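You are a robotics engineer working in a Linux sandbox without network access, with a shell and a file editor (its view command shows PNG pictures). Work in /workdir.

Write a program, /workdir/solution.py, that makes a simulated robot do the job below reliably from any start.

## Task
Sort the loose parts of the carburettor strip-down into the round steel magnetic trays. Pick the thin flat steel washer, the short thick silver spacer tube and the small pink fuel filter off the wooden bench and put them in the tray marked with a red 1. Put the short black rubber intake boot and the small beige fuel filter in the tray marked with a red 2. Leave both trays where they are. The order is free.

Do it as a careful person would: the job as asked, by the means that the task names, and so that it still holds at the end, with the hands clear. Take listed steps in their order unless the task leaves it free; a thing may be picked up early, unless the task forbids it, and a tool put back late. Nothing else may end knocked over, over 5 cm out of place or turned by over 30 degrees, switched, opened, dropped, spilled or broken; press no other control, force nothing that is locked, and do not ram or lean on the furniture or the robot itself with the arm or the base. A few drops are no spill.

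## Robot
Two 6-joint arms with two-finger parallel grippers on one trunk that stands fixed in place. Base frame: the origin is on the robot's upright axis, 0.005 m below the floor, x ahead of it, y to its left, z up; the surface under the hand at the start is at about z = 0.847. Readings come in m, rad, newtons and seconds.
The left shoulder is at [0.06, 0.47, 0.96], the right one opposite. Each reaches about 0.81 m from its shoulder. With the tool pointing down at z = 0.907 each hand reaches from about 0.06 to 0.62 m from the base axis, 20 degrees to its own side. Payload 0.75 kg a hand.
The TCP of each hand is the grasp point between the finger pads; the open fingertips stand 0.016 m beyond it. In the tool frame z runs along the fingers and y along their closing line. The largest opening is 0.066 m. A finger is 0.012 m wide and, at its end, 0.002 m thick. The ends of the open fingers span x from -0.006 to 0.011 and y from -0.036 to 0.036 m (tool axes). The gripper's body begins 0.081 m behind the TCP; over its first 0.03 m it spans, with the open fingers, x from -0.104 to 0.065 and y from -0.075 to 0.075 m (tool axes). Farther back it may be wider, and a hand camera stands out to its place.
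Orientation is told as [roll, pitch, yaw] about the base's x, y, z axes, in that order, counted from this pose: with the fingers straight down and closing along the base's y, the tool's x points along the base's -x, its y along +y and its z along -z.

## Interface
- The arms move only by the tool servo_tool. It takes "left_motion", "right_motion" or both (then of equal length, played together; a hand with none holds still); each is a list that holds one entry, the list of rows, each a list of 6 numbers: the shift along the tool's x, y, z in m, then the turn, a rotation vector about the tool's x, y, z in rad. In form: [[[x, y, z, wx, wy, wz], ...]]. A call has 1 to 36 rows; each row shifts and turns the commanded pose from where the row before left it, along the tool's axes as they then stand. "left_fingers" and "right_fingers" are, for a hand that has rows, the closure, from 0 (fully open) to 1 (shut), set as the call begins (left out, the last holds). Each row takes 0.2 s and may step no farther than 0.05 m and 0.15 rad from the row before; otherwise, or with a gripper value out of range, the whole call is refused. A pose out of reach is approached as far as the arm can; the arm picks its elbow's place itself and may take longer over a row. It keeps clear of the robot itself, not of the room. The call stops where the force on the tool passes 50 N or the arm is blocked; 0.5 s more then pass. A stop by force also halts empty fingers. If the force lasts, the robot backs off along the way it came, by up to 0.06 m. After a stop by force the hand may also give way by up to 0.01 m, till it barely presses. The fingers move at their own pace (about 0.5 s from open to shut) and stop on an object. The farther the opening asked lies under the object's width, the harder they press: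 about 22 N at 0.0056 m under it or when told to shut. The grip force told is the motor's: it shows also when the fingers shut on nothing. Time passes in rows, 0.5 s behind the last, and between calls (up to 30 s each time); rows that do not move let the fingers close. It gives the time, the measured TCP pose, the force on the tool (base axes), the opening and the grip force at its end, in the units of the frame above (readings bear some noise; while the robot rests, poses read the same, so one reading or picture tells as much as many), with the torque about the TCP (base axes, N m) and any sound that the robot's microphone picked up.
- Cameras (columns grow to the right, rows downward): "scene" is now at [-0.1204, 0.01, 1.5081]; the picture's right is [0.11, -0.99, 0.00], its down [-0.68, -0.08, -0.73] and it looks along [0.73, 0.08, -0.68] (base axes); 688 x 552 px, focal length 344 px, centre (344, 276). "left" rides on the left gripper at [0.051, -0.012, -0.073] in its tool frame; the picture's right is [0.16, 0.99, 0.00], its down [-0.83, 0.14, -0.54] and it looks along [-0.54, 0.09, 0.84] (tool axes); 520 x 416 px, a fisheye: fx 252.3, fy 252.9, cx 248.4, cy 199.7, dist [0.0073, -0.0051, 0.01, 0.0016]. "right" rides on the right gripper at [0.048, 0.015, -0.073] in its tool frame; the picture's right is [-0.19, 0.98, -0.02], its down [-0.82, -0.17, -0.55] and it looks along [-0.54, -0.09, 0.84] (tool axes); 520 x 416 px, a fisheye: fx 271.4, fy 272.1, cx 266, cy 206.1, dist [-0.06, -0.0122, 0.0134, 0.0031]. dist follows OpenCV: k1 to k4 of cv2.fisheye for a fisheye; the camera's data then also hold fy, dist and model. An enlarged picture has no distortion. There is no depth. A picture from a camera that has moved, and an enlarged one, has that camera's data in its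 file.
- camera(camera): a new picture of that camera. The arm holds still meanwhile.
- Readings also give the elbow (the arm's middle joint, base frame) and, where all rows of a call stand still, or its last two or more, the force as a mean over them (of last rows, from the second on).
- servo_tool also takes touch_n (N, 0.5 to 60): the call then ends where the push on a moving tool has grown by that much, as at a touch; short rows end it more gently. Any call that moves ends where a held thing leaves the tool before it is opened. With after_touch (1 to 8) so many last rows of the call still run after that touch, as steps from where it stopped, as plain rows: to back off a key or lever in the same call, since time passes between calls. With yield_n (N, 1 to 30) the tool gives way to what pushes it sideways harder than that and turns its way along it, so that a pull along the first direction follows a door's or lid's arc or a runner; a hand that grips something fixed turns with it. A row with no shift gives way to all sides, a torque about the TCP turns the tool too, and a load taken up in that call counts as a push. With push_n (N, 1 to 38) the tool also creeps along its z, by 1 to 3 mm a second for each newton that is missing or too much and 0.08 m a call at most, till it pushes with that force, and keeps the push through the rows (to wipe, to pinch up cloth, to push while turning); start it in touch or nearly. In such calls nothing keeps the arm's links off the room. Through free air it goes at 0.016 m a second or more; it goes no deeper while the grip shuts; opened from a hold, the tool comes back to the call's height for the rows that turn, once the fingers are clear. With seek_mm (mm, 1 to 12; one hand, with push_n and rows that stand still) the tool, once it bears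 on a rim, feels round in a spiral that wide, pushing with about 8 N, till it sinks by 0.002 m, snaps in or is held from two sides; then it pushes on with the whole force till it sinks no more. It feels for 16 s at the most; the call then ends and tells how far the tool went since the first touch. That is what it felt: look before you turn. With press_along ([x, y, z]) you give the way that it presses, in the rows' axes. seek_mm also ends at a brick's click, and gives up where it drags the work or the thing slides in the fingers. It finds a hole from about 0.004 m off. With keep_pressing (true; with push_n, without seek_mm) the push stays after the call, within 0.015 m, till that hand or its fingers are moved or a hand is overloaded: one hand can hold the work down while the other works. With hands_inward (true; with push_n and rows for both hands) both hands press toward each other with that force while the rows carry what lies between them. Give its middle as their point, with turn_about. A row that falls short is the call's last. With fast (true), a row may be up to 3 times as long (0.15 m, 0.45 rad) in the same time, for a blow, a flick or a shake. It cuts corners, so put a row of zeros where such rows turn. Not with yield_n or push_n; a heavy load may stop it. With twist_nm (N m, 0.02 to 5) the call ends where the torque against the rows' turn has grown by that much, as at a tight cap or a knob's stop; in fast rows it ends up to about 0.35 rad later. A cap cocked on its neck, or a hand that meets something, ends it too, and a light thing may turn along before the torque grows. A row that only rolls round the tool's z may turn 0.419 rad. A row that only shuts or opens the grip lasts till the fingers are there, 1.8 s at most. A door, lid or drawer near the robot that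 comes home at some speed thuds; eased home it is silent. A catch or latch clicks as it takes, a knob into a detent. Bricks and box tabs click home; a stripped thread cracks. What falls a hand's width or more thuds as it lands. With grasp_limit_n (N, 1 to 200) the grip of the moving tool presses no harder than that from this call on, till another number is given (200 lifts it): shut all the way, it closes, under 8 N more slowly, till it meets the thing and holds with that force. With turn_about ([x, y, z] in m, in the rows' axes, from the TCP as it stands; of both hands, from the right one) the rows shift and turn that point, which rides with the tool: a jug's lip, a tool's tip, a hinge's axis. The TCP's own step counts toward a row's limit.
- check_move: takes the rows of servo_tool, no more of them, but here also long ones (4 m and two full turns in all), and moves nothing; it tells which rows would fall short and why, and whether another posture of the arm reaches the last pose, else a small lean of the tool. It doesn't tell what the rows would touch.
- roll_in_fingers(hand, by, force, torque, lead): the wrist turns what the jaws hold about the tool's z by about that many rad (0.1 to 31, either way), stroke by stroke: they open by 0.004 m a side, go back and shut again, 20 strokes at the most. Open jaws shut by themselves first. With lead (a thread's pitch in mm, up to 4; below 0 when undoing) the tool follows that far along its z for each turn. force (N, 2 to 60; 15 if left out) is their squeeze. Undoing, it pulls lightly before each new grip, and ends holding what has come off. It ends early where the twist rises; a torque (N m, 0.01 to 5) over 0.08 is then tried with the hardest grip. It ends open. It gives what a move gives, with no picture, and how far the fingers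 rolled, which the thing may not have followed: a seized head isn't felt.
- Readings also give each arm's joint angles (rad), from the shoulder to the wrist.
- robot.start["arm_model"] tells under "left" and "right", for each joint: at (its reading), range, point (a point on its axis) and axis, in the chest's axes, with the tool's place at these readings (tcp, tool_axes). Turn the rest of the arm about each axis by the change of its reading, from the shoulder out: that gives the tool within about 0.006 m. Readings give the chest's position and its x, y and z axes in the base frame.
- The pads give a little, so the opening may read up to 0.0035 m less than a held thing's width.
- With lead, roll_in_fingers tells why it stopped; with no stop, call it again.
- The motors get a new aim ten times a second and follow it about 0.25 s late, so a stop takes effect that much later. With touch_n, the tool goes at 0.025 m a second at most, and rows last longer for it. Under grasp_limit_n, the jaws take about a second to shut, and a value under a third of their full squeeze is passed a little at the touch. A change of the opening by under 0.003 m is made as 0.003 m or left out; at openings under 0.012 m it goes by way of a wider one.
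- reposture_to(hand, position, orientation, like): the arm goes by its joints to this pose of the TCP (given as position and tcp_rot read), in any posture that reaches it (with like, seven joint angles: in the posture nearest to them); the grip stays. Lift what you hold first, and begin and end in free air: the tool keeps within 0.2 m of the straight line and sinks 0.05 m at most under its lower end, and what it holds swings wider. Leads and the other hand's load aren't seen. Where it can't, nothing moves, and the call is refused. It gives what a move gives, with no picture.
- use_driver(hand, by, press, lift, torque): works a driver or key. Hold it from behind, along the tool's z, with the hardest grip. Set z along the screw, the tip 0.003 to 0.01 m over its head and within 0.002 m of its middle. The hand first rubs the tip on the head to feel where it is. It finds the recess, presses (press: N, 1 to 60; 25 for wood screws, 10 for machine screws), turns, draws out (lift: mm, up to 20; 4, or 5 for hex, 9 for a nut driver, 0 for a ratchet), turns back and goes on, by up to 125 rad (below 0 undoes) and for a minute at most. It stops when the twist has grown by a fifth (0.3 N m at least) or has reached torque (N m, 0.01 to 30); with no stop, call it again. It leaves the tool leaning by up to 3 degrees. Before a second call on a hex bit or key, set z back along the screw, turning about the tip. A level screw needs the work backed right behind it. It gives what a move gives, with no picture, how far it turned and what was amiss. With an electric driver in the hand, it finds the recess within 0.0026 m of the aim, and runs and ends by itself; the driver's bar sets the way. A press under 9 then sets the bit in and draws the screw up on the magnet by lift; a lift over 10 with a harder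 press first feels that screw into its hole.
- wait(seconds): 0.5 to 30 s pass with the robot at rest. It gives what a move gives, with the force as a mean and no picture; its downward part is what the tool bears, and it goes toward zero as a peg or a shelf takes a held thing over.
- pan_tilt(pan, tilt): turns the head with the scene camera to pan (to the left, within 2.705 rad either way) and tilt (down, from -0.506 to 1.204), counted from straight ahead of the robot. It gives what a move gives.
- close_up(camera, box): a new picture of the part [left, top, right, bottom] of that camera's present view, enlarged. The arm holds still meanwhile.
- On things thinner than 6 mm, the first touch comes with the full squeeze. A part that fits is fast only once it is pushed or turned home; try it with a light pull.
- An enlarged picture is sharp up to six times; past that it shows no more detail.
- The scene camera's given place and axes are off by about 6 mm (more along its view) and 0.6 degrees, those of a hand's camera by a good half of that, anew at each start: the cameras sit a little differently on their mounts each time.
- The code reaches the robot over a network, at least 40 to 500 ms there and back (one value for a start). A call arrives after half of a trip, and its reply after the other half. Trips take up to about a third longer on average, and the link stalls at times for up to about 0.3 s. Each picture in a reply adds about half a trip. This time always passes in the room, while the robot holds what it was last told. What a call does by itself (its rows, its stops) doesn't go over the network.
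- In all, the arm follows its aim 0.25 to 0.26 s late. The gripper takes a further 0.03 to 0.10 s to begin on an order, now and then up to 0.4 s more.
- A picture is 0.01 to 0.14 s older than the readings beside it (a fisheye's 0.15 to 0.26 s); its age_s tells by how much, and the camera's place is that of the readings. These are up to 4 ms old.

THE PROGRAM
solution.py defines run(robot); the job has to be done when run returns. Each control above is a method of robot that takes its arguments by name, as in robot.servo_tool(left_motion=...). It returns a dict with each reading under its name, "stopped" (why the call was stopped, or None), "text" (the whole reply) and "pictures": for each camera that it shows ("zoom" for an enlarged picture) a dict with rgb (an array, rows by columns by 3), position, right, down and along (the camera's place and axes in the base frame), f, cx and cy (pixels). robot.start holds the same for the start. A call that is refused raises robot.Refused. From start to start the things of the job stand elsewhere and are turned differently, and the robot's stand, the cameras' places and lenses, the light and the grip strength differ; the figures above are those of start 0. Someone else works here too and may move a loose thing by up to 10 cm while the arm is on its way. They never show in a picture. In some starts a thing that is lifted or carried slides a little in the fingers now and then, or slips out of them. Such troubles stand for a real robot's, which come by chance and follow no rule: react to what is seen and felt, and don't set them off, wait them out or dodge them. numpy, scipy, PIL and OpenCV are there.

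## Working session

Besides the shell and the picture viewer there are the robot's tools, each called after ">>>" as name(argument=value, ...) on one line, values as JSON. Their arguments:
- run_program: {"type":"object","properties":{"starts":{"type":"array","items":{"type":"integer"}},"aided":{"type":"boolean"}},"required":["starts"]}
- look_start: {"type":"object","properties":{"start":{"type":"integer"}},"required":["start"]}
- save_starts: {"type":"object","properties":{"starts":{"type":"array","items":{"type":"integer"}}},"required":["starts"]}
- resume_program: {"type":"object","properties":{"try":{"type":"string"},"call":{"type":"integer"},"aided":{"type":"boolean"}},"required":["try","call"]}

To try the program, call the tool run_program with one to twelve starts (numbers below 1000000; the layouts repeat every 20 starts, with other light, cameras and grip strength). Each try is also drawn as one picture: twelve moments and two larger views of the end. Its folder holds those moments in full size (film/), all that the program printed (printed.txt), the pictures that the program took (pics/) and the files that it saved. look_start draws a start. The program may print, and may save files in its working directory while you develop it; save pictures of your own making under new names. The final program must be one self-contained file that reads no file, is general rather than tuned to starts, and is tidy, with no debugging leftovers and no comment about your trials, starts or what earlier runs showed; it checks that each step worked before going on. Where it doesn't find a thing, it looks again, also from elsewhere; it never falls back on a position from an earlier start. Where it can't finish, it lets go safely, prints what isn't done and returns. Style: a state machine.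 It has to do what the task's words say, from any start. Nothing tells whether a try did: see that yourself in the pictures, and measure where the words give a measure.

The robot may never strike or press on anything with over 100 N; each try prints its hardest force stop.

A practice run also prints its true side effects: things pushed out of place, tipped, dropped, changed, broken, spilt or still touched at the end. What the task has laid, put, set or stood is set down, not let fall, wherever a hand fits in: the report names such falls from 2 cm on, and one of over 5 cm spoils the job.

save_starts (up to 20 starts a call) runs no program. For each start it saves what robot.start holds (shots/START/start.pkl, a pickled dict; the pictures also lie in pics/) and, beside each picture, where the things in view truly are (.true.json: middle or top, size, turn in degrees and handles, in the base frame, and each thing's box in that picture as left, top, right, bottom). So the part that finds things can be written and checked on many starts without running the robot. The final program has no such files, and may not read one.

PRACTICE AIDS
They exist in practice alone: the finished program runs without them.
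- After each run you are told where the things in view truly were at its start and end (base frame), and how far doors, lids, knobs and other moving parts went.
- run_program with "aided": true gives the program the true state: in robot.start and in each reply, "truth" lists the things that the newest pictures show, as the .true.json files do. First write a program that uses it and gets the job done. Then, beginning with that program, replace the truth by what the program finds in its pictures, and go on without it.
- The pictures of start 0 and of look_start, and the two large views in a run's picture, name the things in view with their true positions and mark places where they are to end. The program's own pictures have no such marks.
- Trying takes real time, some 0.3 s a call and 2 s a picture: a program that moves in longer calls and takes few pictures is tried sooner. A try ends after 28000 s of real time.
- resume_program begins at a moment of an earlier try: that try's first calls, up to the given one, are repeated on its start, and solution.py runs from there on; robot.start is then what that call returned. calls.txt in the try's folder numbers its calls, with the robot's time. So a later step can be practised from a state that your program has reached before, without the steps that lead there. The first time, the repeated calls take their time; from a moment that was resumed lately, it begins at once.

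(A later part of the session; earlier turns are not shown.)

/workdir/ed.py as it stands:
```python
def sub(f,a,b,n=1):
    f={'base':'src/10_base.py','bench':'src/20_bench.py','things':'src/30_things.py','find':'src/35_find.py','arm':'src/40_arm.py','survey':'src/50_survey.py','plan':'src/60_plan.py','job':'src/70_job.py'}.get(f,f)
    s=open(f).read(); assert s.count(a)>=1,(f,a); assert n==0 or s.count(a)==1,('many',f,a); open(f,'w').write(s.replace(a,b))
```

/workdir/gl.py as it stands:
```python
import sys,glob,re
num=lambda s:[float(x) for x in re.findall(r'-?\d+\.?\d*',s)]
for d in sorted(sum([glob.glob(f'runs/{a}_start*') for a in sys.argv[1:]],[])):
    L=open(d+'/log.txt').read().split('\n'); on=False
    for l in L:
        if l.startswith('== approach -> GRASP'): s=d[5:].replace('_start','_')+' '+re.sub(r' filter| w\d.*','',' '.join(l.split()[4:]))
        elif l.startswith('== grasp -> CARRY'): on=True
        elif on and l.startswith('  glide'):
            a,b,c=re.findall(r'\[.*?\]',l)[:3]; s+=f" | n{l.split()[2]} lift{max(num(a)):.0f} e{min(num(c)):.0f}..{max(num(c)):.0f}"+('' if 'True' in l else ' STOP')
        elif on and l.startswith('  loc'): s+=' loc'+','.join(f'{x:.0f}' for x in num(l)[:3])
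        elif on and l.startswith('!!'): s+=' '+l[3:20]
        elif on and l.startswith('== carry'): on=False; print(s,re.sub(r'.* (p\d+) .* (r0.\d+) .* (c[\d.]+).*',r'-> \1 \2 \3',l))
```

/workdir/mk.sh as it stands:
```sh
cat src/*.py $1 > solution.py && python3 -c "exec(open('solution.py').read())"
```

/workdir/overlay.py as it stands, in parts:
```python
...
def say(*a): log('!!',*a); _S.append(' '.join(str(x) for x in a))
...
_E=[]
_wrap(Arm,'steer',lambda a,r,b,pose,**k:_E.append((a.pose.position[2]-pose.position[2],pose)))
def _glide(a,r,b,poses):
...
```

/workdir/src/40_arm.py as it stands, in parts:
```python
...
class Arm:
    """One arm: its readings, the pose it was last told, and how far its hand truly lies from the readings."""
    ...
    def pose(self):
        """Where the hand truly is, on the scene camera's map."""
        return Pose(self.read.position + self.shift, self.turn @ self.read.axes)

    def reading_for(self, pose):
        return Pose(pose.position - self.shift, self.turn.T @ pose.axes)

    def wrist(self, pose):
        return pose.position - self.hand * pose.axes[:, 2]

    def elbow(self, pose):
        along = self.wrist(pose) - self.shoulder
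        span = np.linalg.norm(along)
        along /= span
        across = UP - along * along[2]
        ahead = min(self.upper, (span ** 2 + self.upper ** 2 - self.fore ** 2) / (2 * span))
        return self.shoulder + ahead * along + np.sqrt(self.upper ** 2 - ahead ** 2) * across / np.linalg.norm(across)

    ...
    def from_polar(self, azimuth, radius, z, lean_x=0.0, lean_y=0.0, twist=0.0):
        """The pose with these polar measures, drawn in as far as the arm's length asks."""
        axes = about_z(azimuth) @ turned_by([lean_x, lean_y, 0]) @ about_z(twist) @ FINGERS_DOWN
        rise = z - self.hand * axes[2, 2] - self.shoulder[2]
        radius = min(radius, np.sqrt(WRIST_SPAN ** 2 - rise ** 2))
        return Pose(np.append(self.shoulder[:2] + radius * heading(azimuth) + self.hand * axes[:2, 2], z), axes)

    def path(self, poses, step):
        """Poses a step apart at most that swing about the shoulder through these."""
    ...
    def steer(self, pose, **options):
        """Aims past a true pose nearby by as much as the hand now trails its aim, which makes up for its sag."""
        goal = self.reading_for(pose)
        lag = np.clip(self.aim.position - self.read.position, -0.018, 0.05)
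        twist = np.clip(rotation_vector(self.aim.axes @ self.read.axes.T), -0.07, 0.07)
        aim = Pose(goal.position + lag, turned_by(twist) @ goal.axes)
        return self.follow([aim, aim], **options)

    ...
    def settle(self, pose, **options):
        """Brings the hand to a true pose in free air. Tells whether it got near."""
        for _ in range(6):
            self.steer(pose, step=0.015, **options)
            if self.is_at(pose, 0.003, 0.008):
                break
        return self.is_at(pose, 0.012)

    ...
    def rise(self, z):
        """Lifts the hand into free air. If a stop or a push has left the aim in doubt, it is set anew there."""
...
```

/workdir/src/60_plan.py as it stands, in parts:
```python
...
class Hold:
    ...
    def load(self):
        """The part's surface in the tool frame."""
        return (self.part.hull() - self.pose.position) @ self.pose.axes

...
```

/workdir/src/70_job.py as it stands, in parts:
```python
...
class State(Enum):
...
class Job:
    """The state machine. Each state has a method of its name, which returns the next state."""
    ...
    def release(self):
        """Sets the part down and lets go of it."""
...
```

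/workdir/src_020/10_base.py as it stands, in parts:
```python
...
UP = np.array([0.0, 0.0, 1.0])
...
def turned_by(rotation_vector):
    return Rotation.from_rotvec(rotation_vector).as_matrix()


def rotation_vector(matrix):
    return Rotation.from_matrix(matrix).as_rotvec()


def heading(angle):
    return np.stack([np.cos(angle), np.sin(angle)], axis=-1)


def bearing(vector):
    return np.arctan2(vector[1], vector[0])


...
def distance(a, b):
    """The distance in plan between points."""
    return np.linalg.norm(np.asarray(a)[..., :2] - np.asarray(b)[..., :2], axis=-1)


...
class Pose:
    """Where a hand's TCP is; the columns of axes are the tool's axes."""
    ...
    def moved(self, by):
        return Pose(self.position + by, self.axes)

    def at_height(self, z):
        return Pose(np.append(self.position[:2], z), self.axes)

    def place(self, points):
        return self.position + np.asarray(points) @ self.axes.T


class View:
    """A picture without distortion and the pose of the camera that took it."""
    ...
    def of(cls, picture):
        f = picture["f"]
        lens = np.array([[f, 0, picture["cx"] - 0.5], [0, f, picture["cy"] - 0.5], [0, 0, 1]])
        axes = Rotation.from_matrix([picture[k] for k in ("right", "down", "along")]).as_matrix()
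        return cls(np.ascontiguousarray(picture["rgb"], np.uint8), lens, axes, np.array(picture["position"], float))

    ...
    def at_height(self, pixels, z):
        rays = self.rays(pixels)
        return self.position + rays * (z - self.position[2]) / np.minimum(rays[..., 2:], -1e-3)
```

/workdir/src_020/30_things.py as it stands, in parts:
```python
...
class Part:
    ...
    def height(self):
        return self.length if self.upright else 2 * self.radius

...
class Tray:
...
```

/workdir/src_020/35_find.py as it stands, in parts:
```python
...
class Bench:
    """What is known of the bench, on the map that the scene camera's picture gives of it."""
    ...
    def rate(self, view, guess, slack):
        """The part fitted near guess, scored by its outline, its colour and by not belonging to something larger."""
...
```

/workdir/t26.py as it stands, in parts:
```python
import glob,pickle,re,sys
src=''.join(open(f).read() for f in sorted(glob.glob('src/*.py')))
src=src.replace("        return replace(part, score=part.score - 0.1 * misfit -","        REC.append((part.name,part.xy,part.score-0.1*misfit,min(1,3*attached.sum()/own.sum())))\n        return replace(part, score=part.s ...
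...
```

View /workdir/v/a.png

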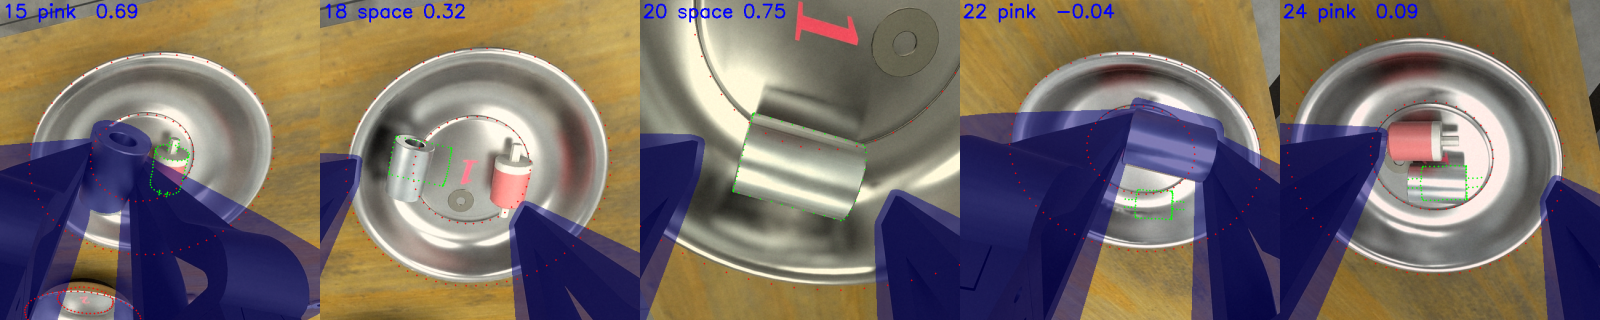

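```bash
cd /workdir && python3 - <<'E'
import json
for s in (13,27):
    T=json.load(open(f'shots/{s}/pics/000_scene.true.json')); T=T if isinstance(T,list) else T['things']
    for t in T:
        if 'tray' in t['name']: print(s,{k:v for k,v in t.items() if k!='box'})
E
cat > t28.py <<'E'
import glob,pickle,sys
exec(''.join(open(f).read() for f in sorted(glob.glob('src/*.py'))))
class Rb: start=pickle.load(open('shots/27/start.pkl','rb'))
class Fake(Arm):
    def q(s,p):
        w=s.wrist(p)-s.shoulder; d=min(np.linalg.norm(w),.6055); U,F=s.upper,s.fore
        a=np.arcsin(w[2]/d)+np.arccos((d*d+U*U-F*F)/(2*d*U)); return np.array([bearing(w),a,np.arccos((U*U+F*F-d*d)/(2*U*F))])
    def put(s,p,B):
        s.B=B; s.aim=p; s.state=s.q(p)+B/2*[0,1,1]; s.log=[]; s.upd()
    def upd(s):
        az,a,e=s.state-s.B/2*[0,1,.5]; b=a+e-np.pi
        w=s.shoulder+np.append(heading(az)*(s.upper*np.cos(a)+s.fore*np.cos(b)),s.upper*np.sin(a)+s.fore*np.sin(b))
        qa=s.q(s.aim); ax=turned_by(np.append(heading(az-np.pi/2),0)*(a+e-qa[1]-qa[2]))@s.aim.axes
        s.read=Pose(w+s.hand*ax[:,2]+rng.normal(0,.0005,3),ax)
    def follow(s,aims,step=.03,**k):
        for p in s.path([s.aim,*aims],step)[1:]:
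            s.aim=p; q=s.q(p); s.state=np.clip(s.state,q-s.B/2,q+s.B/2)
        s.upd(); s.log.append(s.read.position)
def trial(glide,N=60):
    global rng; rng=np.random.default_rng(0); r=np.random.default_rng(1); a=Fake(Rb,'left'); O=[]
    for k in range(N):
        z=r.uniform(.85,.97); short=k%2
        r0=r.uniform(.35,.57); r1=np.clip(r0+r.uniform(-.04,.04),.3,.57) if short else r.uniform(.35,.57)
        l0=-max(0,r0-.45)*r.uniform(0,6); l1=l0+r.uniform(-.1,.1)
        p0=a.from_polar(0,r0,z+.05,0,l0); p1=a.from_polar(r.uniform(-.05,.05) if short else r.uniform(-.5,.5),r1,z+.05,0,l1,0 if short else r.uniform(-1,1))
        a.put(p0.at_height(z),np.array([.012,.05,.024])*r.uniform(.8,1.15,3))
        if short:
            a.steer(p0); a.steer(p0); q=a.from_polar(0,r0+r.choice([-.03,.03]),z+.05,0,l0); a.steer(q); a.steer(q); a.steer(p0); a.steer(p0); a.log=[]
        start=a.pose.at_height(z+.05)
        glide(a,a.path([start,p1],SP)); L=np.array(a.log); e=(L[:,2]-z-.05)*1e3; i=np.argmax(abs(e)<6); e=e[i:]; far=distance(L[i:],start.position)>.025
        O.append((e.min(),e.max(),np.min(e[far],initial=0),len(L),np.linalg.norm(L[-1]-p1.position)*1e3))
    O=np.array(O); print('min',np.sort(O[:,0])[:4].round(),'max',np.sort(O[:,1])[-4:].round(),'minfar',np.sort(O[:,2])[:3].round(),'calls',O[::2,3].mean().round(),O[1::2,3].mean().round(),O[:,3].max(),'end',np.sort(O[:,4])[-2:].round())
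SP=.004; trial(Arm.glide)
def mk(least,grow,tol):
    def glide(self,poses):
        index,stride,last=0,0,len(poses)-1
        for _ in range(last+12):
            before=self.elbow(self.pose)[2]
            if self.steer(poses[index],step=.025): return False
            off=abs(self.pose.position[2]-poses[index].position[2])
            if off<.006 and index==last: break
            stuck=abs(self.elbow(self.pose)[2]-self.elbow(poses[index])[2])>tol or off>.0025
            stride=0 if off>=.008 else least if stuck else min(int(grow*stride)+1,10)
            index=min(index+stride,last)
        return True
    return glide
SP=.002
for a in ((1,1,.0015),(1,2,.0015),(1,1,.001),(1,1.5,.001)): print(a,end=' '); trial(mk(*a))
E
time python3 t28.py
```

```text
13 {'name': 'magnetic tray 1', 'top': [0.329, 0.617, 0.956], 'size': [0.084, 0.084], 'yaw': -39.0}
13 {'name': 'magnetic tray 2', 'top': [0.549, 0.726, 0.956], 'size': [0.084, 0.084], 'yaw': -38.0}
13 {'name': 'magnetic tray', 'centre': [0.329, 0.617, 0.963], 'size': [0.156, 0.152, 0.039], 'yaw': -39.0, 'tilt': 0, 'foot_top_z': [0.944, 0.982]}
27 {'name': 'magnetic tray 1', 'top': [0.352, 0.223, 0.843], 'size': [0.074, 0.074], 'yaw': -1.0}
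27 {'name': 'magnetic tray 2', 'top': [0.487, -0.052, 0.843], 'size': [0.074, 0.074], 'yaw': 11.0}
27 {'name': 'magnetic tray', 'centre': [0.352, 0.223, 0.85], 'size': [0.138, 0.134, 0.034], 'yaw': -1.0, 'tilt': 0, 'foot_top_z': [0.833, 0.867]}
min [-17. -15. -11.  -8.] max [11. 12. 13. 19.] minfar [-4. -2. -2.] calls 16.0 5.0 25.0 end [3. 3.]
(1, 1, 0.0015) min [-10.  -9.  -7.  -7.] max [10. 11. 11. 12.] minfar [-2. -2. -2.] calls 19.0 6.0 39.0 end [4. 6.]
(1, 2, 0.0015) min [-10.  -9.  -9.  -8.] max [11. 12. 15. 16.] minfar [-2. -2. -1.] calls 15.0 5.0 28.0 end [3. 3.]
(1, 1, 0.001) min [-9. -8. -8. -7.] max [ 9. 10. 12. 15.] minfar [-3. -2. -2.] calls 21.0 7.0 49.0 end [4. 4.]
(1, 1.5, 0.001) min [-12. -11. -11.  -9.] max [10. 10. 11. 12.] minfar [-5. -3. -2.] calls 19.0 6.0 46.0 end [3. 3.]
real	0m6.661s
user	0m6.814s
sys	0m0.043s
```

```bash
cd /workdir && python3 - <<'E'
from ed import sub
sub('arm','''        A joint that turns back sticks at first, so the strides grow only while the hand keeps its height.
        """
        index, stride, last = 0, 0, len(poses) - 1
        for _ in range(last + 12):
            if self.steer(poses[index], step=0.025):
                return False
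            off = abs(self.pose.position[2] - poses[index].position[2])
            if off < 0.006 and index == last:
                break
            stride = 0 if off >= 0.006 else 1 if off > 0.0025 else min(stride + 1, 5)
            index = min(index + stride, last)
        return True
''','''        A joint that turns back sticks at first, so the strides grow only while hand and elbow keep their heights.
        """
        ahead, stride = self.path(poses, 0.002), 0
        for _ in range(len(ahead) + 12):
            if self.steer(ahead[0], step=0.025):
                return False
            off = abs(self.pose.position[2] - ahead[0].position[2])
            if off < 0.006 and len(ahead) == 1:
                break
            sticks = off > 0.0025 or abs(self.elbow(self.read)[2] - self.elbow(self.reading_for(ahead[0]))[2]) > 0.002
            stride = 0 if off > 0.008 else 1 if sticks else min(stride + 1, 12)
            ahead = ahead[stride:] or ahead[-1:]
        return True
''')
sub('plan','''    step = 0.004
''','''    step = 0.008
''')
sub('plan','- along) - 0.008, 0)','- along) - step, 0)')
sub('arm','self.steer(pose, step=0.005)','self.steer(pose, step=0.005, touch_n=22)')
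sub('job','arm.settle(place.pose.moved(0.03 * UP))','arm.settle(place.pose.moved(0.028 * UP))')
sub('find','''        self.doubtful, self.refuted = [], []
''','''        self.doubtful, self.refuted = [], []
        self.cost_of_touching = 0.25
''')
sub('find','0.25 * min(1, 3 * attached','self.cost_of_touching * min(1, 3 * attached')
sub('find','''    def rescale(self''','''    def allow_touching(self):
        """As a last resort, takes what looks like a part for one even if it lies against something else."""
        self.cost_of_touching, self.refuted = 0.1, []

    def rescale(self''')
sub('job','''        self.breadth, self.surveyed = 1.5 * self.breadth, False
''','''        self.breadth, self.surveyed = 1.5 * self.breadth, False
        if self.breadth > WIDEST_SEARCH:
            bench.allow_touching()
''')
sub('job','self.breadth > 0.7','self.breadth > WIDEST_SEARCH')
sub('job','HOVER = 0.1\n','WIDEST_SEARCH = 0.7\nHOVER = 0.1\n')
E
sed -i 's/^SP=.004; trial(Arm.glide)/SP=.008; trial(Arm.glide); sys.exit()/' t28.py; python3 t28.py
python3 - <<'E'
import glob,json
exec(''.join(open(f).read() for f in sorted(glob.glob('/workdir/src/*.py'))))
from PIL import Image
for n in (233,203,197):
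    d=f'/workdir/runs/022_start10/pics/{n}_zoom'; J=json.load(open(d+'.json')); J['rgb']=np.array(Image.open(d+'.png').convert('RGB')); v=View.of(J)
    B=Bench(v,0.869,[]); B.scene=None; B.trays={'1':Tray(np.array([.333,-.057]),.869,.95)}
    for c in (.25,0):
        B.cost_of_touching=c; p=B.rate(v,Part('washer',np.array([.508,.109]),.869,True),.02); print(n,c,p.xy.round(3),round(p.score,2),end='; ')
E
sh mk.sh overlay.py
```

```text
min [-13. -11. -11. -10.] max [ 9. 10. 12. 13.] minfar [-8. -2. -2.] calls 19.0 7.0 32.0 end [2. 2.]
233 0.25 [0.511 0.101] 0.6; 233 0 [0.511 0.101] 0.85; 203 0.25 [0.509 0.104] 0.59; 203 0 [0.509 0.104] 0.84; 197 0.25 [0.51  0.104] 0.6; 197 0 [0.51  0.104] 0.85; 
```

>>> run_program(starts=[41,42,43,44,45,46])

```text
start 41: the program ran to its end; ended at 466 s after 314 calls; force stops 0; side effects: none; picture: runs/026_start41/film.png
truly, at the start (base frame, m): steel washer middle [0.412, 0.156, 0.848], turned -131.0 degrees; magnetic tray 1 top [0.458, 0.032, 0.858], turned -86.0 degrees; intake boot middle [0.37, -0.138, 0.865], turned 28.0 degrees; magnetic tray 2 top [0.572, -0.084, 0.858], turned -86.0 degrees; spacer middle [0.413, 0.281, 0.859], turned 107.0 degrees; fuel filter middle [0.592, 0.173, 0.858], turned -13.0 degrees; fuel filter middle [0.623, -0.216, 0.858], turned -25.0 degrees; magnetic tray middle [0.458, 0.032, 0.865], turned -86.0 degrees; magnetic tray middle [0.572, -0.084, 0.863], turned -86.0 degrees; jet spanner middle [0.577, 0.125, 0.849], turned -24.0 degrees
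truly, at the end (base frame, m): steel washer middle [0.45, 0.041, 0.859], turned -116.0 degrees; magnetic tray 1 top [0.457, 0.031, 0.858], turned -85.0 degrees; intake boot middle [0.588, -0.095, 0.876], turned 18.0 degrees; magnetic tray 2 top [0.57, -0.085, 0.858], turned -85.0 degrees; spacer middle [0.481, 0.039, 0.869], turned 117.0 degrees; fuel filter middle [0.447, 0.023, 0.868], turned -48.0 degrees; fuel filter middle [0.548, -0.066, 0.868], turned 51.0 degrees; choke lever middle [0.56, 0.635, 0.917], turned to -0.0 degrees (shut 0.0, open 72.0); float bowl middle [0.563, 0.516, 0.864], turned -78.0 degrees; float bowl middle [0.548, 0.586, 0.864], turned -78.0 degrees; throttle lever middle [0.607, 0.632, 0.944], turned to -0.0 degrees (shut 0.0, open 55.0); top cover middle [0.652, 0.535, 0.946], turned -78.0 degrees; carburettor bank middle [0.589, 0.631, 0.899], turned -78.0 degrees; top cover middle [0.637, 0.605, 0.946], turned -78.0 degrees; float bowl middle [0.533, 0.656, 0.864], turned -78.0 degrees; float bowl middle [0.519, 0.726, 0.864], turned -78.0 degrees
truly, parts that move: choke lever turns from 0 (shut) to 72 (open) degrees: -0 at the start, -0 to -0 on the way, -0 at the end; third drain screw turns from 0 (shut) to 360 (open) degrees: 0 at the start, 0 to 0 on the way, 0 at the end; throttle lever turns from 0 (shut) to 55 (open) degrees: -0 at the start, -0 to -0 on the way, -0 at the end; fourth drain screw turns from 0 (shut) to 360 (open) degrees: 0 at the start, 0 to 0 on the way, 0 at the end; caliper slider slides from 0 (shut) to 143 (open) mm: 57 at the start, 57 to 57 on the way, 57 at the end

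start 42: the program ran to its end; ended at 443 s after 359 calls; force stops 0; side effects: none; picture: runs/026_start42/film.png
truly, at the start (base frame, m): magnetic tray 1 top [0.515, 0.407, 0.958], turned -95.0 degrees; intake boot middle [0.387, 0.115, 0.965], turned -93.0 degrees; magnetic tray 2 top [0.616, 0.261, 0.958], turned -95.0 degrees; fuel filter middle [0.665, 0.612, 0.957], turned -78.0 degrees; fuel filter middle [0.438, 0.184, 0.957], turned 73.0 degrees; magnetic tray middle [0.515, 0.407, 0.965], turned -95.0 degrees; magnetic tray middle [0.616, 0.261, 0.963], turned -95.0 degrees
truly, at the end (base frame, m): magnetic tray 1 top [0.515, 0.407, 0.958], turned -95.0 degrees; intake boot middle [0.612, 0.234, 0.977], turned -96.0 degrees; magnetic tray 2 top [0.615, 0.258, 0.958], turned -95.0 degrees; spacer middle [0.502, 0.427, 0.97], turned -173.0 degrees; fuel filter middle [0.536, 0.404, 0.969], turned -97.0 degrees; fuel filter middle [0.618, 0.276, 0.969], turned 174.0 degrees; magnetic tray middle [0.515, 0.407, 0.965], turned -95.0 degrees; measuring jug middle [0.639, -0.214, 1.019], turned -122.0 degrees
truly, parts that move: fourth drain screw turns from 0 (shut) to 360 (open) degrees: 0 at the start, 0 to 0 on the way, 0 at the end; caliper slider slides from 0 (shut) to 157 (open) mm: 62.7 at the start, 62.7 to 62.7 on the way, 62.7 at the end
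noloc pink  (0.05,)

start 43: the program ran to its end; ended at 403 s after 352 calls; force stops 0; side effects: none; picture: runs/026_start43/film.png
truly, at the start (base frame, m): steel washer middle [0.331, 0.374, 0.88], turned 88.0 degrees; magnetic tray 1 top [0.386, 0.253, 0.89], turned -173.0 degrees; intake boot middle [0.43, -0.104, 0.898], turned -51.0 degrees; magnetic tray 2 top [0.599, -0.059, 0.89], turned 93.0 degrees; spacer middle [0.361, 0.449, 0.891], turned -74.0 degrees; fuel filter middle [0.628, 0.357, 0.89], turned 51.0 degrees; fuel filter middle [0.547, -0.2, 0.89], turned 87.0 degrees; magnetic tray middle [0.386, 0.253, 0.897], turned -173.0 degrees; jet spanner middle [0.606, 0.249, 0.881], turned -31.0 degrees; magnetic tray middle [0.599, -0.059, 0.895], turned 93.0 degrees
truly, at the end (base frame, m): steel washer middle [0.403, 0.241, 0.891], turned 80.0 degrees; magnetic tray 1 top [0.386, 0.253, 0.89], turned -173.0 degrees; intake boot middle [0.62, -0.078, 0.909], turned -62.0 degrees; magnetic tray 2 top [0.599, -0.059, 0.89], turned 93.0 degrees; spacer middle [0.388, 0.278, 0.902], turned 27.0 degrees; fuel filter middle [0.367, 0.241, 0.901], turned -48.0 degrees; fuel filter middle [0.576, -0.051, 0.901], turned 37.0 degrees; magnetic tray middle [0.386, 0.253, 0.897], turned -173.0 degrees; measuring jug middle [0.614, -0.387, 0.951], turned -142.0 degrees; float bowl middle [0.569, 0.672, 0.896], turned -78.0 degrees; top cover middle [0.661, 0.691, 0.98], turned -78.0 degrees; float bowl middle [0.555, 0.744, 0.896], turned -78.0 degrees; jet spanner middle [0.606, 0.249, 0.881], turned -31.0 degrees; choke lever middle [0.567, 0.793, 0.951], turned to -0.0 degrees (shut 0.0, open 72.0)
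truly, parts that move: choke lever turns from 0 (shut) to 72 (open) degrees: -0 at the start, -0 to -0 on the way, -0 at the end; throttle lever turns from 0 (shut) to 55 (open) degrees: -0 at the start, -0 to -0 on the way, -0 at the end; third drain screw turns from 0 (shut) to 360 (open) degrees: 0 at the start, 0 to 0 on the way, 0 at the end; fourth drain screw turns from 0 (shut) to 360 (open) degrees: 0 at the start, 0 to 0 on the way, 0 at the end; caliper slider slides from 0 (shut) to 146 (open) mm: 58.4 at the start, 58.4 to 58.4 on the way, 58.4 at the end

start 44: the program ran to its end; ended at 490 s after 376 calls; force stops 0; side effects: none; picture: runs/026_start44/film.png
truly, at the start (base frame, m): steel washer middle [0.492, -0.248, 0.924], turned 161.0 degrees; magnetic tray 1 top [0.527, -0.393, 0.935], turned -96.0 degrees; intake boot middle [0.467, -0.586, 0.942], turned 125.0 degrees; spacer middle [0.601, -0.262, 0.935], turned 146.0 degrees; fuel filter middle [0.722, -0.275, 0.934], turned -143.0 degrees; fuel filter middle [0.472, -0.758, 0.934], turned 1.0 degrees; magnetic tray middle [0.527, -0.393, 0.942], turned -96.0 degrees; jet spanner middle [0.703, -0.379, 0.925], turned 33.0 degrees; magnetic tray middle [0.61, -0.624, 0.94], turned 105.0 degrees
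truly, at the end (base frame, m): steel washer middle [0.511, -0.398, 0.935], turned 142.0 degrees; magnetic tray 1 top [0.527, -0.393, 0.935], turned -96.0 degrees; intake boot middle [0.61, -0.596, 0.954], turned 172.0 degrees; magnetic tray 2 top [0.61, -0.626, 0.935], turned 105.0 degrees; spacer middle [0.533, -0.414, 0.947], turned -170.0 degrees; fuel filter middle [0.531, -0.378, 0.946], turned -174.0 degrees; fuel filter middle [0.61, -0.642, 0.946], turned -16.0 degrees; magnetic tray middle [0.527, -0.393, 0.942], turned -96.0 degrees; jet spanner middle [0.703, -0.379, 0.925], turned 33.0 degrees; magnetic tray middle [0.61, -0.626, 0.94], turned 105.0 degrees; brass brush middle [0.809, -0.388, 0.934], turned 32.0 degrees; grease brush middle [0.802, -0.488, 0.928], turned -8.0 degrees; flat screwdriver middle [0.925, -0.285, 0.936], turned 173.0 degrees; cross-head screwdriver middle [0.923, -0.218, 0.936], turned 178.0 degrees
truly, parts that move: caliper slider slides from 0 (shut) to 154 (open) mm: 61.7 at the start, 61.7 to 61.7 on the way, 61.7 at the end
stop 124.1 stopped in row 2 (right hand): the force on the tool changed by as much as  [-19.4, -4.6, -5.0]; grasp pink  -> CHOOSE; stop 139.1 stopped in row 3 (right hand): the force on the tool changed by as much as  [-21.6, -3.7, -5.7]; grasp pink  -> CHOOSE; stop 159.4 stopped in row 3 (right hand): the force on the tool changed by as much as  [19.3, 3.4, 2.4]; stop 221.9 stopped in row 3 (right hand): the force on the tool changed by as much as  [-15.9, -9.6, -6.8]; grasp space -> CHOOSE

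start 45: the program ran to its end; ended at 494 s after 435 calls; force stops 0; side effects: none; picture: runs/026_start45/film.png
truly, at the start (base frame, m): steel washer middle [0.48, 0.417, 0.971], turned -158.0 degrees; magnetic tray 1 top [0.437, 0.214, 0.982], turned -95.0 degrees; intake boot middle [0.39, 0.072, 0.99], turned -49.0 degrees; magnetic tray 2 top [0.64, 0.046, 0.982], turned -9.0 degrees; spacer middle [0.46, 0.335, 0.983], turned -49.0 degrees; fuel filter middle [0.537, 0.385, 0.981], turned -104.0 degrees; fuel filter middle [0.437, -0.11, 0.981], turned 135.0 degrees; magnetic tray middle [0.437, 0.214, 0.99], turned -95.0 degrees; measuring jug middle [0.641, -0.486, 1.049], turned -109.0 degrees; jet spanner middle [0.646, 0.348, 0.972], turned -6.0 degrees
truly, at the end (base frame, m): steel washer middle [0.422, 0.224, 0.983], turned 169.0 degrees; magnetic tray 1 top [0.437, 0.213, 0.982], turned -94.0 degrees; intake boot middle [0.639, 0.073, 1.002], turned -67.0 degrees; magnetic tray 2 top [0.64, 0.046, 0.982], turned -9.0 degrees; spacer middle [0.45, 0.231, 0.994], turned -34.0 degrees; fuel filter middle [0.436, 0.189, 0.993], turned 146.0 degrees; fuel filter middle [0.628, 0.025, 0.993], turned 144.0 degrees; measuring jug middle [0.641, -0.486, 1.049], turned -109.0 degrees; magnetic tray middle [0.437, 0.213, 0.99], turned -94.0 degrees; jet spanner middle [0.646, 0.348, 0.972], turned -6.0 degrees
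truly, parts that move: fourth drain screw turns from 0 (shut) to 360 (open) degrees: 0 at the start, 0 to 0 on the way, 0 at the end
stop 120.7 stopped in row 3 (left hand): the force on the tool changed by as much as w [-17.3, 2.7, -9.4]; grasp pink  -> CHOOSE; stop 268.9 stopped in row 4 (left hand): the force on the tool changed by as much as w [-8.1, 13.6, -8.9]

start 46: the program ran to its end; ended at 450 s after 381 calls; force stops 0; side effects: none; picture: runs/026_start46/film.png
truly, at the start (base frame, m): steel washer middle [0.427, 0.204, 0.937], turned -31.0 degrees; magnetic tray 1 top [0.413, 0.034, 0.948], turned -26.0 degrees; intake boot middle [0.39, -0.256, 0.956], turned -119.0 degrees; magnetic tray 2 top [0.6, -0.096, 0.948], turned -93.0 degrees; spacer middle [0.633, 0.291, 0.949], turned 88.0 degrees; fuel filter middle [0.573, 0.306, 0.948], turned -93.0 degrees; fuel filter middle [0.636, -0.23, 0.948], turned 144.0 degrees; magnetic tray middle [0.413, 0.034, 0.956], turned -26.0 degrees; magnetic tray middle [0.6, -0.096, 0.953], turned -93.0 degrees
truly, at the end (base frame, m): steel washer middle [0.406, 0.044, 0.949], turned -29.0 degrees; magnetic tray 1 top [0.413, 0.035, 0.948], turned -26.0 degrees; intake boot middle [0.574, -0.083, 0.968], turned -129.0 degrees; magnetic tray 2 top [0.6, -0.096, 0.948], turned -94.0 degrees; spacer middle [0.404, 0.03, 0.961], turned -6.0 degrees; fuel filter middle [0.437, 0.049, 0.959], turned -35.0 degrees; fuel filter middle [0.61, -0.109, 0.959], turned -150.0 degrees; hardened old gasket middle [0.625, -0.415, 0.937]; measuring jug middle [0.656, -0.555, 1.009], turned -145.0 degrees; float bowl middle [0.68, 0.559, 0.954], turned -86.0 degrees; float bowl middle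 [0.674, 0.637, 0.954], turned -86.0 degrees; choke lever middle [0.694, 0.689, 1.013], turned to -0.0 degrees (shut 0.0, open 72.0)
truly, parts that move: choke lever turns from 0 (shut) to 72 (open) degrees: -0 at the start, -0 to -0 on the way, -0 at the end; throttle lever turns from 0 (shut) to 55 (open) degrees: -0 at the start, -0 to -0 on the way, -0 at the end; third drain screw turns from 0 (shut) to 360 (open) degrees: 0 at the start, 0 to 0 on the way, 0 at the end; fourth drain screw turns from 0 (shut) to 360 (open) degrees: 0 at the start, 0 to 0 on the way, 0 at the end; caliper slider slides from 0 (shut) to 157 (open) mm: 62.7 at the start, 62.7 to 62.7 on the way, 62.7 at the end
noloc space (0.05,)
```

```bash
cd /workdir && python3 - <<'E'
from ed import sub
sub('arm','self.steer(pose, step=0.005, touch_n=22)','self.steer(pose, step=0.005)')
E
python3 gl.py 026 | grep -E "e-([5-9]|[1-9][0-9])\.|\.\.1[0-9]|lift[1-9][0-9]|noloc"; grep -h "== check" runs/026_start42/log.txt | cut -c19- | tr '\n' ';'; grep -h -A1 "^!! stop" runs/026_start4[45]/log.txt | grep lower | cut -c1-50
cat > force2.py <<'E'


_carry=Job.carry
_F=set()
def _c(j):
    g=j.grip; a=g.arm
    if g.part.name=='washer' and 'w' not in _F:
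        _F.add('w'); say('NUDGE')
        a.rise(j.bench.z+.05)
        d=np.array([.003,.0005,0]); j.place=replace(g,pose=g.pose.moved(d),part=replace(g.part,xy=g.part.xy+d[:2])); j.sure_of_height=False
        j.release(); j.bench.parts.pop('washer'); j.lifts.clear()
        return State.SURVEY
    if g.part.name=='spacer' and 's' not in _F:
        _F.add('s'); say('REFUSE'); a.rise(j.bench.z+.07)
        j.robot.servo_tool(**{a.name+'_motion':[[[0.5,0,0,0,0,0]]]})
    return _carry(j)
Job.carry=_c
_pg=plan_grip
def plan_grip(bench,arms,part,target):
    if part.name=='pink filter' and isinstance(target,InTray):
        _P.append(part.xy)
        if distance(part.xy,_P[0])<0.03: return None
    return _pg(bench,arms,part,target)
_P=[]
E
sh mk.sh "overlay.py force2.py"
```

```text
026_41 r beige p30 tw-55 r0.564 | n35 lift5 e-1..4 loc-2,2,1 | n5 lift0 e-1..10 -> p30 r0.543 c1.7
026_42 l pink p30 tw-1 r0.526 | n37 lift0 e-13..4 noloc pink  (0.05 | n5 lift0 e-1..5 -> p25 r0.397 c1.2
026_42 l spacer p0 tw29 r0.481 | n22 lift0 e-5..1 loc0,2,-1 | n5 lift0 e-4..10 -> p5 r0.433 c5.0
026_44 r spacer p25 tw-63 r0.537 | n29 lift0 e-14..5 loc2,-3,2 | n5 lift0 e-1..8 -> p15 r0.426 c3.0
026_45 l pink p0 tw86 r0.487 | n50 lift0 e-6..4 loc0,0,-0 | n5 lift0 e-2..11 -> p0 r0.474 c0.6
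026_45 l beige p40 tw15 r0.566 | n30 lift0 e-17..14 loc1,1,-1 | n10 lift0 e-5..7 -> p50 r0.564 c8.6
026_45 l boot p50 tw41 r0.389 | n31 lift4 e-2..8 loc-2,5,-6 | n10 lift4 e-11..6 -> p50 r0.547 c9.8
026_46 l pink p15 tw-81 r0.531 | n43 lift0 e-7..6 loc-2,1,-1 | n8 lift0 e-2..11 -> p20 r0.504 c2.1
026_46 l spacer p25 tw17 r0.522 | n45 lift0 e-8..5 noloc space (0.05 | n6 lift0 e-3..12 -> p20 r0.529 c3.0
026_46 r beige p35 tw-56 r0.551 | n28 lift0 e-5..6 loc0,0,2 | n7 lift0 e-3..10 -> p40 r0.524 c3.0
 0.66 moved 1 off 17; 0.67 moved 2 off 21; 0.66 moved 3 off 24; 0.56 moved 2 off 19; 0.72 moved 1 off 20;  lower 124.1 [ 2.5  1.1 26.7][-0.7 -0.   0. ] lag
  lower 139.1 [ 0.6  1.  28.8][-0.5 -0.4  0.1] lag
  lower 159.4 [-1.2  0.5  2.6][-0.  -0.4 -0.5] lag
  lower 221.9 [-0.1 -0.4 28. ][-0.  -0.1  0.4] lag
  lower 120.7 [-0.5  0.8 30. ][-0.1 -0.3  0.5] lag
  lower 268.9 [0.3 0.4 1. ][-0.6  1.5 -0.3] lag[0.
```

>>> run_program(starts=[10])

```text
start 10: the program ran to its end; ended at 928 s after 536 calls; force stops 0; side effects: none; picture: runs/027_start10/film.png
truly, at the start (base frame, m): steel washer middle [0.506, 0.109, 0.87], turned 125.0 degrees; magnetic tray 1 top [0.333, -0.057, 0.88], turned -42.0 degrees; intake boot middle [0.276, -0.21, 0.888], turned -149.0 degrees; magnetic tray 2 top [0.466, -0.246, 0.88], turned -90.0 degrees; spacer middle [0.446, 0.155, 0.881], turned -174.0 degrees; fuel filter middle [0.456, 0.224, 0.88], turned -128.0 degrees; fuel filter middle [0.577, -0.245, 0.88], turned 141.0 degrees; magnetic tray middle [0.333, -0.057, 0.887], turned -42.0 degrees; magnetic tray middle [0.466, -0.246, 0.885], turned -90.0 degrees; jet spanner middle [0.545, 0.121, 0.871], turned -22.0 degrees; brass brush middle [0.623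, 0.037, 0.88], turned -37.0 degrees; grease tin lid middle [0.681, -0.133, 0.899], turned -112.0 degrees; grease tin middle [0.681, -0.133, 0.886], turned -112.0 degrees
truly, at the end (base frame, m): steel washer middle [0.326, -0.043, 0.881], turned 95.0 degrees; magnetic tray 1 top [0.333, -0.057, 0.88], turned -42.0 degrees; intake boot middle [0.448, -0.229, 0.899], turned -119.0 degrees; magnetic tray 2 top [0.465, -0.246, 0.88], turned -90.0 degrees; spacer middle [0.314, -0.053, 0.891], turned 117.0 degrees; fuel filter middle [0.351, -0.072, 0.891], turned 52.0 degrees; fuel filter middle [0.479, -0.262, 0.891], turned -158.0 degrees; choke lever middle [0.539, 0.592, 0.94], turned to -0.0 degrees (shut 0.0, open 72.0); float bowl middle [0.539, 0.472, 0.886], turned -80.0 degrees; float bowl middle [0.526, 0.543, 0.886], turned -80.0 degrees; throttle lever middle [0.587, 0.588, 0.967], turned to -0.0 degrees (shut 0.0, open 55.0); carburettor bank middle [0.568, 0.588, 0.922], turned -80.0 degrees; float bowl middle [0.513, 0.614, 0.886], turned -80.0 degrees; top cover middle [0.604, 0.631, 0.969], turned -80.0 degrees; measuring jug middle [0.609, -0.59, 0.942], turned -111.0 degrees; magnetic tray middle [0.465, -0.246, 0.885], turned -90.0 degrees
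truly, parts that move: choke lever turns from 0 (shut) to 72 (open) degrees: -0 at the start, -0 to -0 on the way, -0 at the end; throttle lever turns from 0 (shut) to 55 (open) degrees: -0 at the start, -0 to -0 on the way, -0 at the end; third drain screw turns from 0 (shut) to 360 (open) degrees: 0 at the start, 0 to 0 on the way, 0 at the end; fourth drain screw turns from 0 (shut) to 360 (open) degrees: 0 at the start, 0 to 0 on the way, 0 at the end; second drain screw turns from 0 (shut) to 360 (open) degrees: -0 at the start, -0 to -0 on the way, -0 at the end; caliper slider slides from 0 (shut) to 145 (open) mm: 57.8 at the start, 57.8 to 57.8 on the way, 57.8 at the end
A call was refused in CARRY: row 1 steps farther than a row can; nothing moved
NUDGE; release washe -> SURVEY; release pink  -> CHOOSE; REFUSE; recover space -> SURVEY
```

```bash
cd /workdir && grep "^== survey\|^== measure\|RELEASE\|-> GRASP" runs/027_start10/log.txt | cut -c1-150 | head -12; grep -h glide runs/026_start4[245]/log.txt | sed 's/lift \[[^]]*\]//; s/  */ /g' | grep -E "err.*-(1[0-9]|2[0-9])[] ]" | cut -c1-150; grep "wash" runs/026_start42/log.txt | tail -3 | cut -c1-170
```

```text
== survey -> MEASURE 
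== measure -> CHOOSE z0.864 s0.98 1234 wash0.81@0.510,0.108 pink0.82@0.458,0.223 spac0.72@0.448,0.154 beig0.68@0.580,-0.250 boot0.77@0.278,-0.213
== approach -> GRASP l washer p0 tw-60 r0.579 w17+4 c13.4
== survey -> CHOOSE z0.869 s0.97 1234 wash0.83@0.513,0.107 pink0.82@0.455,0.218 spac0.72@0.445,0.150 beig0.68@0.576,-0.251 boot0.77@0.276,-0.214
== approach -> GRASP l washer p10 tw-16 r0.549 w17+4 c21.6
== carry -> RELEASE l washer p15 tw0 r0.530 w17+3 c0.6 opening 0.0155
== approach -> GRASP l pink filter p0 tw84 r0.469 w21+8 c1.5
== carry -> RELEASE l pink filter p0 tw-60 r0.532 w21+3 c2.0 opening 0.0199
== approach -> GRASP r pink filter p25 tw11 r0.528 w21+8 c2.0
== carry -> RELEASE r pink filter p20 tw2 r0.418 w21+3 c0.7 opening 0.0199
== approach -> GRASP l spacer p10 tw50 r0.478 w23+8 c1.5
== survey -> CHOOSE z0.869 s0.97 1234 wash0.79@0.326,-0.050 pink0.62@0.350,-0.081 spac0.73@0.444,0.152 beig0.68@0.576,-0.251 boot0.77@0.277,-0.215
 glide True 37 first [0.4] err [ -1 -10 -13 -4 1 4 0 -1 2 0 1 1 0 1 2 1 1 2 0 1 1 1 0 0]
 glide True 29 first [-0.5] err [-14 -11 -2 5 0 -1 2 1 -1 0 0 2 0 1 3 -1 0 1 0 1 1 0 2 0]
 glide True 30 first [-12.5 3.2] err [ 0 0 9 9 2 3 6 1 1 -11 -10 -5 -1 4 2 8 9 6 0 2 1 1 -2 -7 -9 -2 -1 1 -1 -4 -4 11 -1 -2 1 10 10 5 1 1 -10 -8 -8 -3
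 glide True 10 first [-0.2] err [ 0 -11 -2 3 -1 -1 5 6 1 -1 1 1 -3 0 1 -1 0 1]
  confirm 10 washer False 0.04 [ -9.1 -14.2]
  confirm 12 washer True 0.60 [ 0.9 -1.3]
== survey -> CHOOSE z0.946 s1.05 12 wash0.60@0.504,0.413 pink0.68@0.539,0.408 spac0.66@0.506,0.432 beig0.57@0.624,0.281 boot0.72@0.619,0.242
```

```bash
cd /workdir && sed -i 's/^SP=.008; trial(Arm.glide); sys.exit()/SP=.008; trial(Arm.glide); LO=.53; trial(Arm.glide); sys.exit()/; s/r.uniform(.35,.57)/r.uniform(LO,.575)/g; s/^class Rb/LO=.35\nclass Rb/' t28.py && python3 t28.py && python3 - <<'E'
from ed import sub
sub('arm','''    def steer(self, pose, **options):
        """Aims past a true pose nearby by as much as the hand now trails its aim, which makes up for its sag."""
        goal = self.reading_for(pose)
        lag = np.clip(self.aim.position - self.read.position, -0.018, 0.05)
        twist = np.clip(rotation_vector(self.aim.axes @ self.read.axes.T), -0.07, 0.07)
        aim = Pose(goal.position + lag, turned_by(twist) @ goal.axes)
        return self.follow([aim, aim], **options)
''','''    def lag(self):
        """The shift and the turn by which the hand trails its aim."""
        return np.append(np.clip(self.aim.position - self.read.position, -0.018, 0.05),
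                         np.clip(rotation_vector(self.aim.axes @ self.read.axes.T), -0.07, 0.07))

    def steer(self, pose, lag, **options):
        """Aims past a true pose nearby by this lag, which makes up for the hand's sag."""
        goal = self.reading_for(pose)
        aim = Pose(goal.position + lag[:3], turned_by(lag[3:]) @ goal.axes)
        return self.follow([aim, aim], **options)
''')
sub('arm','''        ahead, stride = self.path(poses, 0.002), 0
        for _ in range(len(ahead) + 12):
            if self.steer(ahead[0], step=0.025):
                return False
            off = abs(self.pose.position[2] - ahead[0].position[2])
            if off < 0.006 and len(ahead) == 1:
                break
            sticks = off > 0.0025 or abs(self.elbow(self.read)[2] - self.elbow(self.reading_for(ahead[0]))[2]) > 0.002
''','''        ahead, stride, lag = self.path(poses, 0.002), 0, self.lag()
        for _ in range(len(ahead) + 12):
            lag[2], droop = self.lag()[2], self.elbow(self.aim) - self.elbow(self.read)
            if self.steer(ahead[0], lag, step=0.025):
                return False
            off = abs(self.pose.position[2] - ahead[0].position[2])
            if off < 0.006 and len(ahead) == 1:
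                break
            sticks = off > 0.0025 or abs(self.elbow(self.aim) - self.elbow(self.read) - droop)[2] > 0.002
''')
sub('arm','self.steer(pose, step=0.015, **options)','self.steer(pose, self.lag(), step=0.015, **options)')
sub('arm','self.steer(pose, step=0.005)','self.steer(pose, self.lag(), step=0.005)')
E
python3 t28.py; sed -i "s/_wrap(Arm,'steer',lambda a,r,b,pose,\*\*k/_wrap(Arm,'steer',lambda a,r,b,pose,*x,**k/" overlay.py
```

```text
min [-13. -11. -10. -10.] max [ 9. 10. 12. 16.] minfar [-5. -2. -2.] calls 18.0 7.0 28.0 end [3. 3.]
min [-23. -15. -14. -12.] max [10. 12. 12. 16.] minfar [-9. -5. -5.] calls 34.0 8.0 86.0 end [3. 4.]Traceback (most recent call last):
  File "/workdir/t28.py", line 34, in <module>
    SP=.008; trial(Arm.glide); LO=.53; trial(Arm.glide); sys.exit()
             ~~~~~^^^^^^^^^^^
  File "/workdir/t28.py", line 29, in trial
    a.steer(p0); a.steer(p0); q=a.from_polar(0,r0+r.choice([-.03,.03]),z+.05,0,l0); a.steer(q); a.steer(q); a.steer(p0); a.steer(p0); a.log=[]
    ~~~~~~~^^^^
TypeError: Arm.steer() missing 1 required positional argument: 'lag'
```

```bash
cd /workdir && sed -i 's/a.steer(p0)/a.steer(p0,a.lag())/g; s/a.steer(q)/a.steer(q,a.lag())/g' t28.py && python3 t28.py
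```

```text
min [-15.  -7.  -7.  -6.] max [7. 7. 7. 8.] minfar [-7. -5. -4.] calls 21.0 7.0 36.0 end [11. 11.]
min [-9. -8. -7. -7.] max [7. 7. 9. 9.] minfar [-7. -6. -5.] calls 33.0 8.0 90.0 end [15. 15.]
```

>>> save_starts(starts=[100,101,102,103,104,105,106,107,108,109,110,111,112,113,114,115,116,117,118,119])

```text
shots/100: start.pkl, pics/000_scene.true.json, pics/000_right.true.json, pics/000_left.true.json
shots/101: start.pkl, pics/000_scene.true.json, pics/000_right.true.json, pics/000_left.true.json
shots/102: start.pkl, pics/000_scene.true.json, pics/000_right.true.json, pics/000_left.true.json
shots/103: start.pkl, pics/000_scene.true.json, pics/000_right.true.json, pics/000_left.true.json
shots/104: start.pkl, pics/000_scene.true.json, pics/000_right.true.json, pics/000_left.true.json
shots/105: start.pkl, pics/000_scene.true.json, pics/000_right.true.json, pics/000_left.true.json
shots/106: start.pkl, pics/000_scene.true.json, pics/000_right.true.json, pics/000_left.true.json
shots/107: start.pkl, pics/000_scene.true.json, pics/000_right.true.json, pics/000_left.true.json
shots/108: start.pkl, pics/000_scene.true.json, pics/000_right.true.json, pics/000_left.true.json
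shots/109: start.pkl, pics/000_scene.true.json, pics/000_right.true.json, pics/000_left.true.json
shots/110: start.pkl, pics/000_scene.true.json, pics/000_right.true.json, pics/000_left.true.json
shots/111: start.pkl, pics/000_scene.true.json, pics/000_right.true.json, pics/000_left.true.json
shots/112: start.pkl, pics/000_scene.true.json, pics/000_right.true.json, pics/000_left.true.json
shots/113: start.pkl, pics/000_scene.true.json, pics/000_right.true.json, pics/000_left.true.json
shots/114: start.pkl, pics/000_scene.true.json, pics/000_right.true.json, pics/000_left.true.json
shots/115: start.pkl, pics/000_scene.true.json, pics/000_right.true.json, pics/000_left.true.json
shots/116: start.pkl, pics/000_scene.true.json, pics/000_right.true.json, pics/000_left.true.json
shots/117: start.pkl, pics/000_scene.true.json, pics/000_right.true.json, pics/000_left.true.json
shots/118: start.pkl, pics/000_scene.true.json, pics/000_right.true.json, pics/000_left.true.json
shots/119: start.pkl, pics/000_scene.true.json, pics/000_right.true.json, pics/000_left.true.json
```

```bash
cd /workdir && python3 - <<'E'
import json,glob,numpy as np
def th(s):
    D={}
    for f in glob.glob(f'shots/{s}/pics/*.true.json'):
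        T=json.load(open(f)); T=T if isinstance(T,list) else T['things']
        for t in T:
            if any(k in t['name'] for k in('washer','spacer','boot','filter')): D[(t['name'],tuple(t['centre']))]=t
    return D
same=0
for s in range(100,120):
    A,B=th(s),th(s-100); same+=len(set(A)&set(B)); 
    for k in A:
        if k not in B: print(s,k,A[k]['size'],A[k].get('tilt'))
print(same)
E
```

```text
103 ('steel washer', (0.331, 0.374, 0.88)) [0.018, 0.018, 0.002] 0
103 ('intake boot', (0.43, -0.104, 0.898)) [0.045, 0.037, 0.037] 0
103 ('spacer', (0.361, 0.449, 0.891)) [0.033, 0.023, 0.023] 0
110 ('intake boot', (0.276, -0.209, 0.888)) [0.044, 0.037, 0.037] 0
110 ('spacer', (0.445, 0.156, 0.881)) [0.033, 0.023, 0.023] 0
110 ('fuel filter', (0.456, 0.225, 0.88)) [0.048, 0.021, 0.021] 0
88
```

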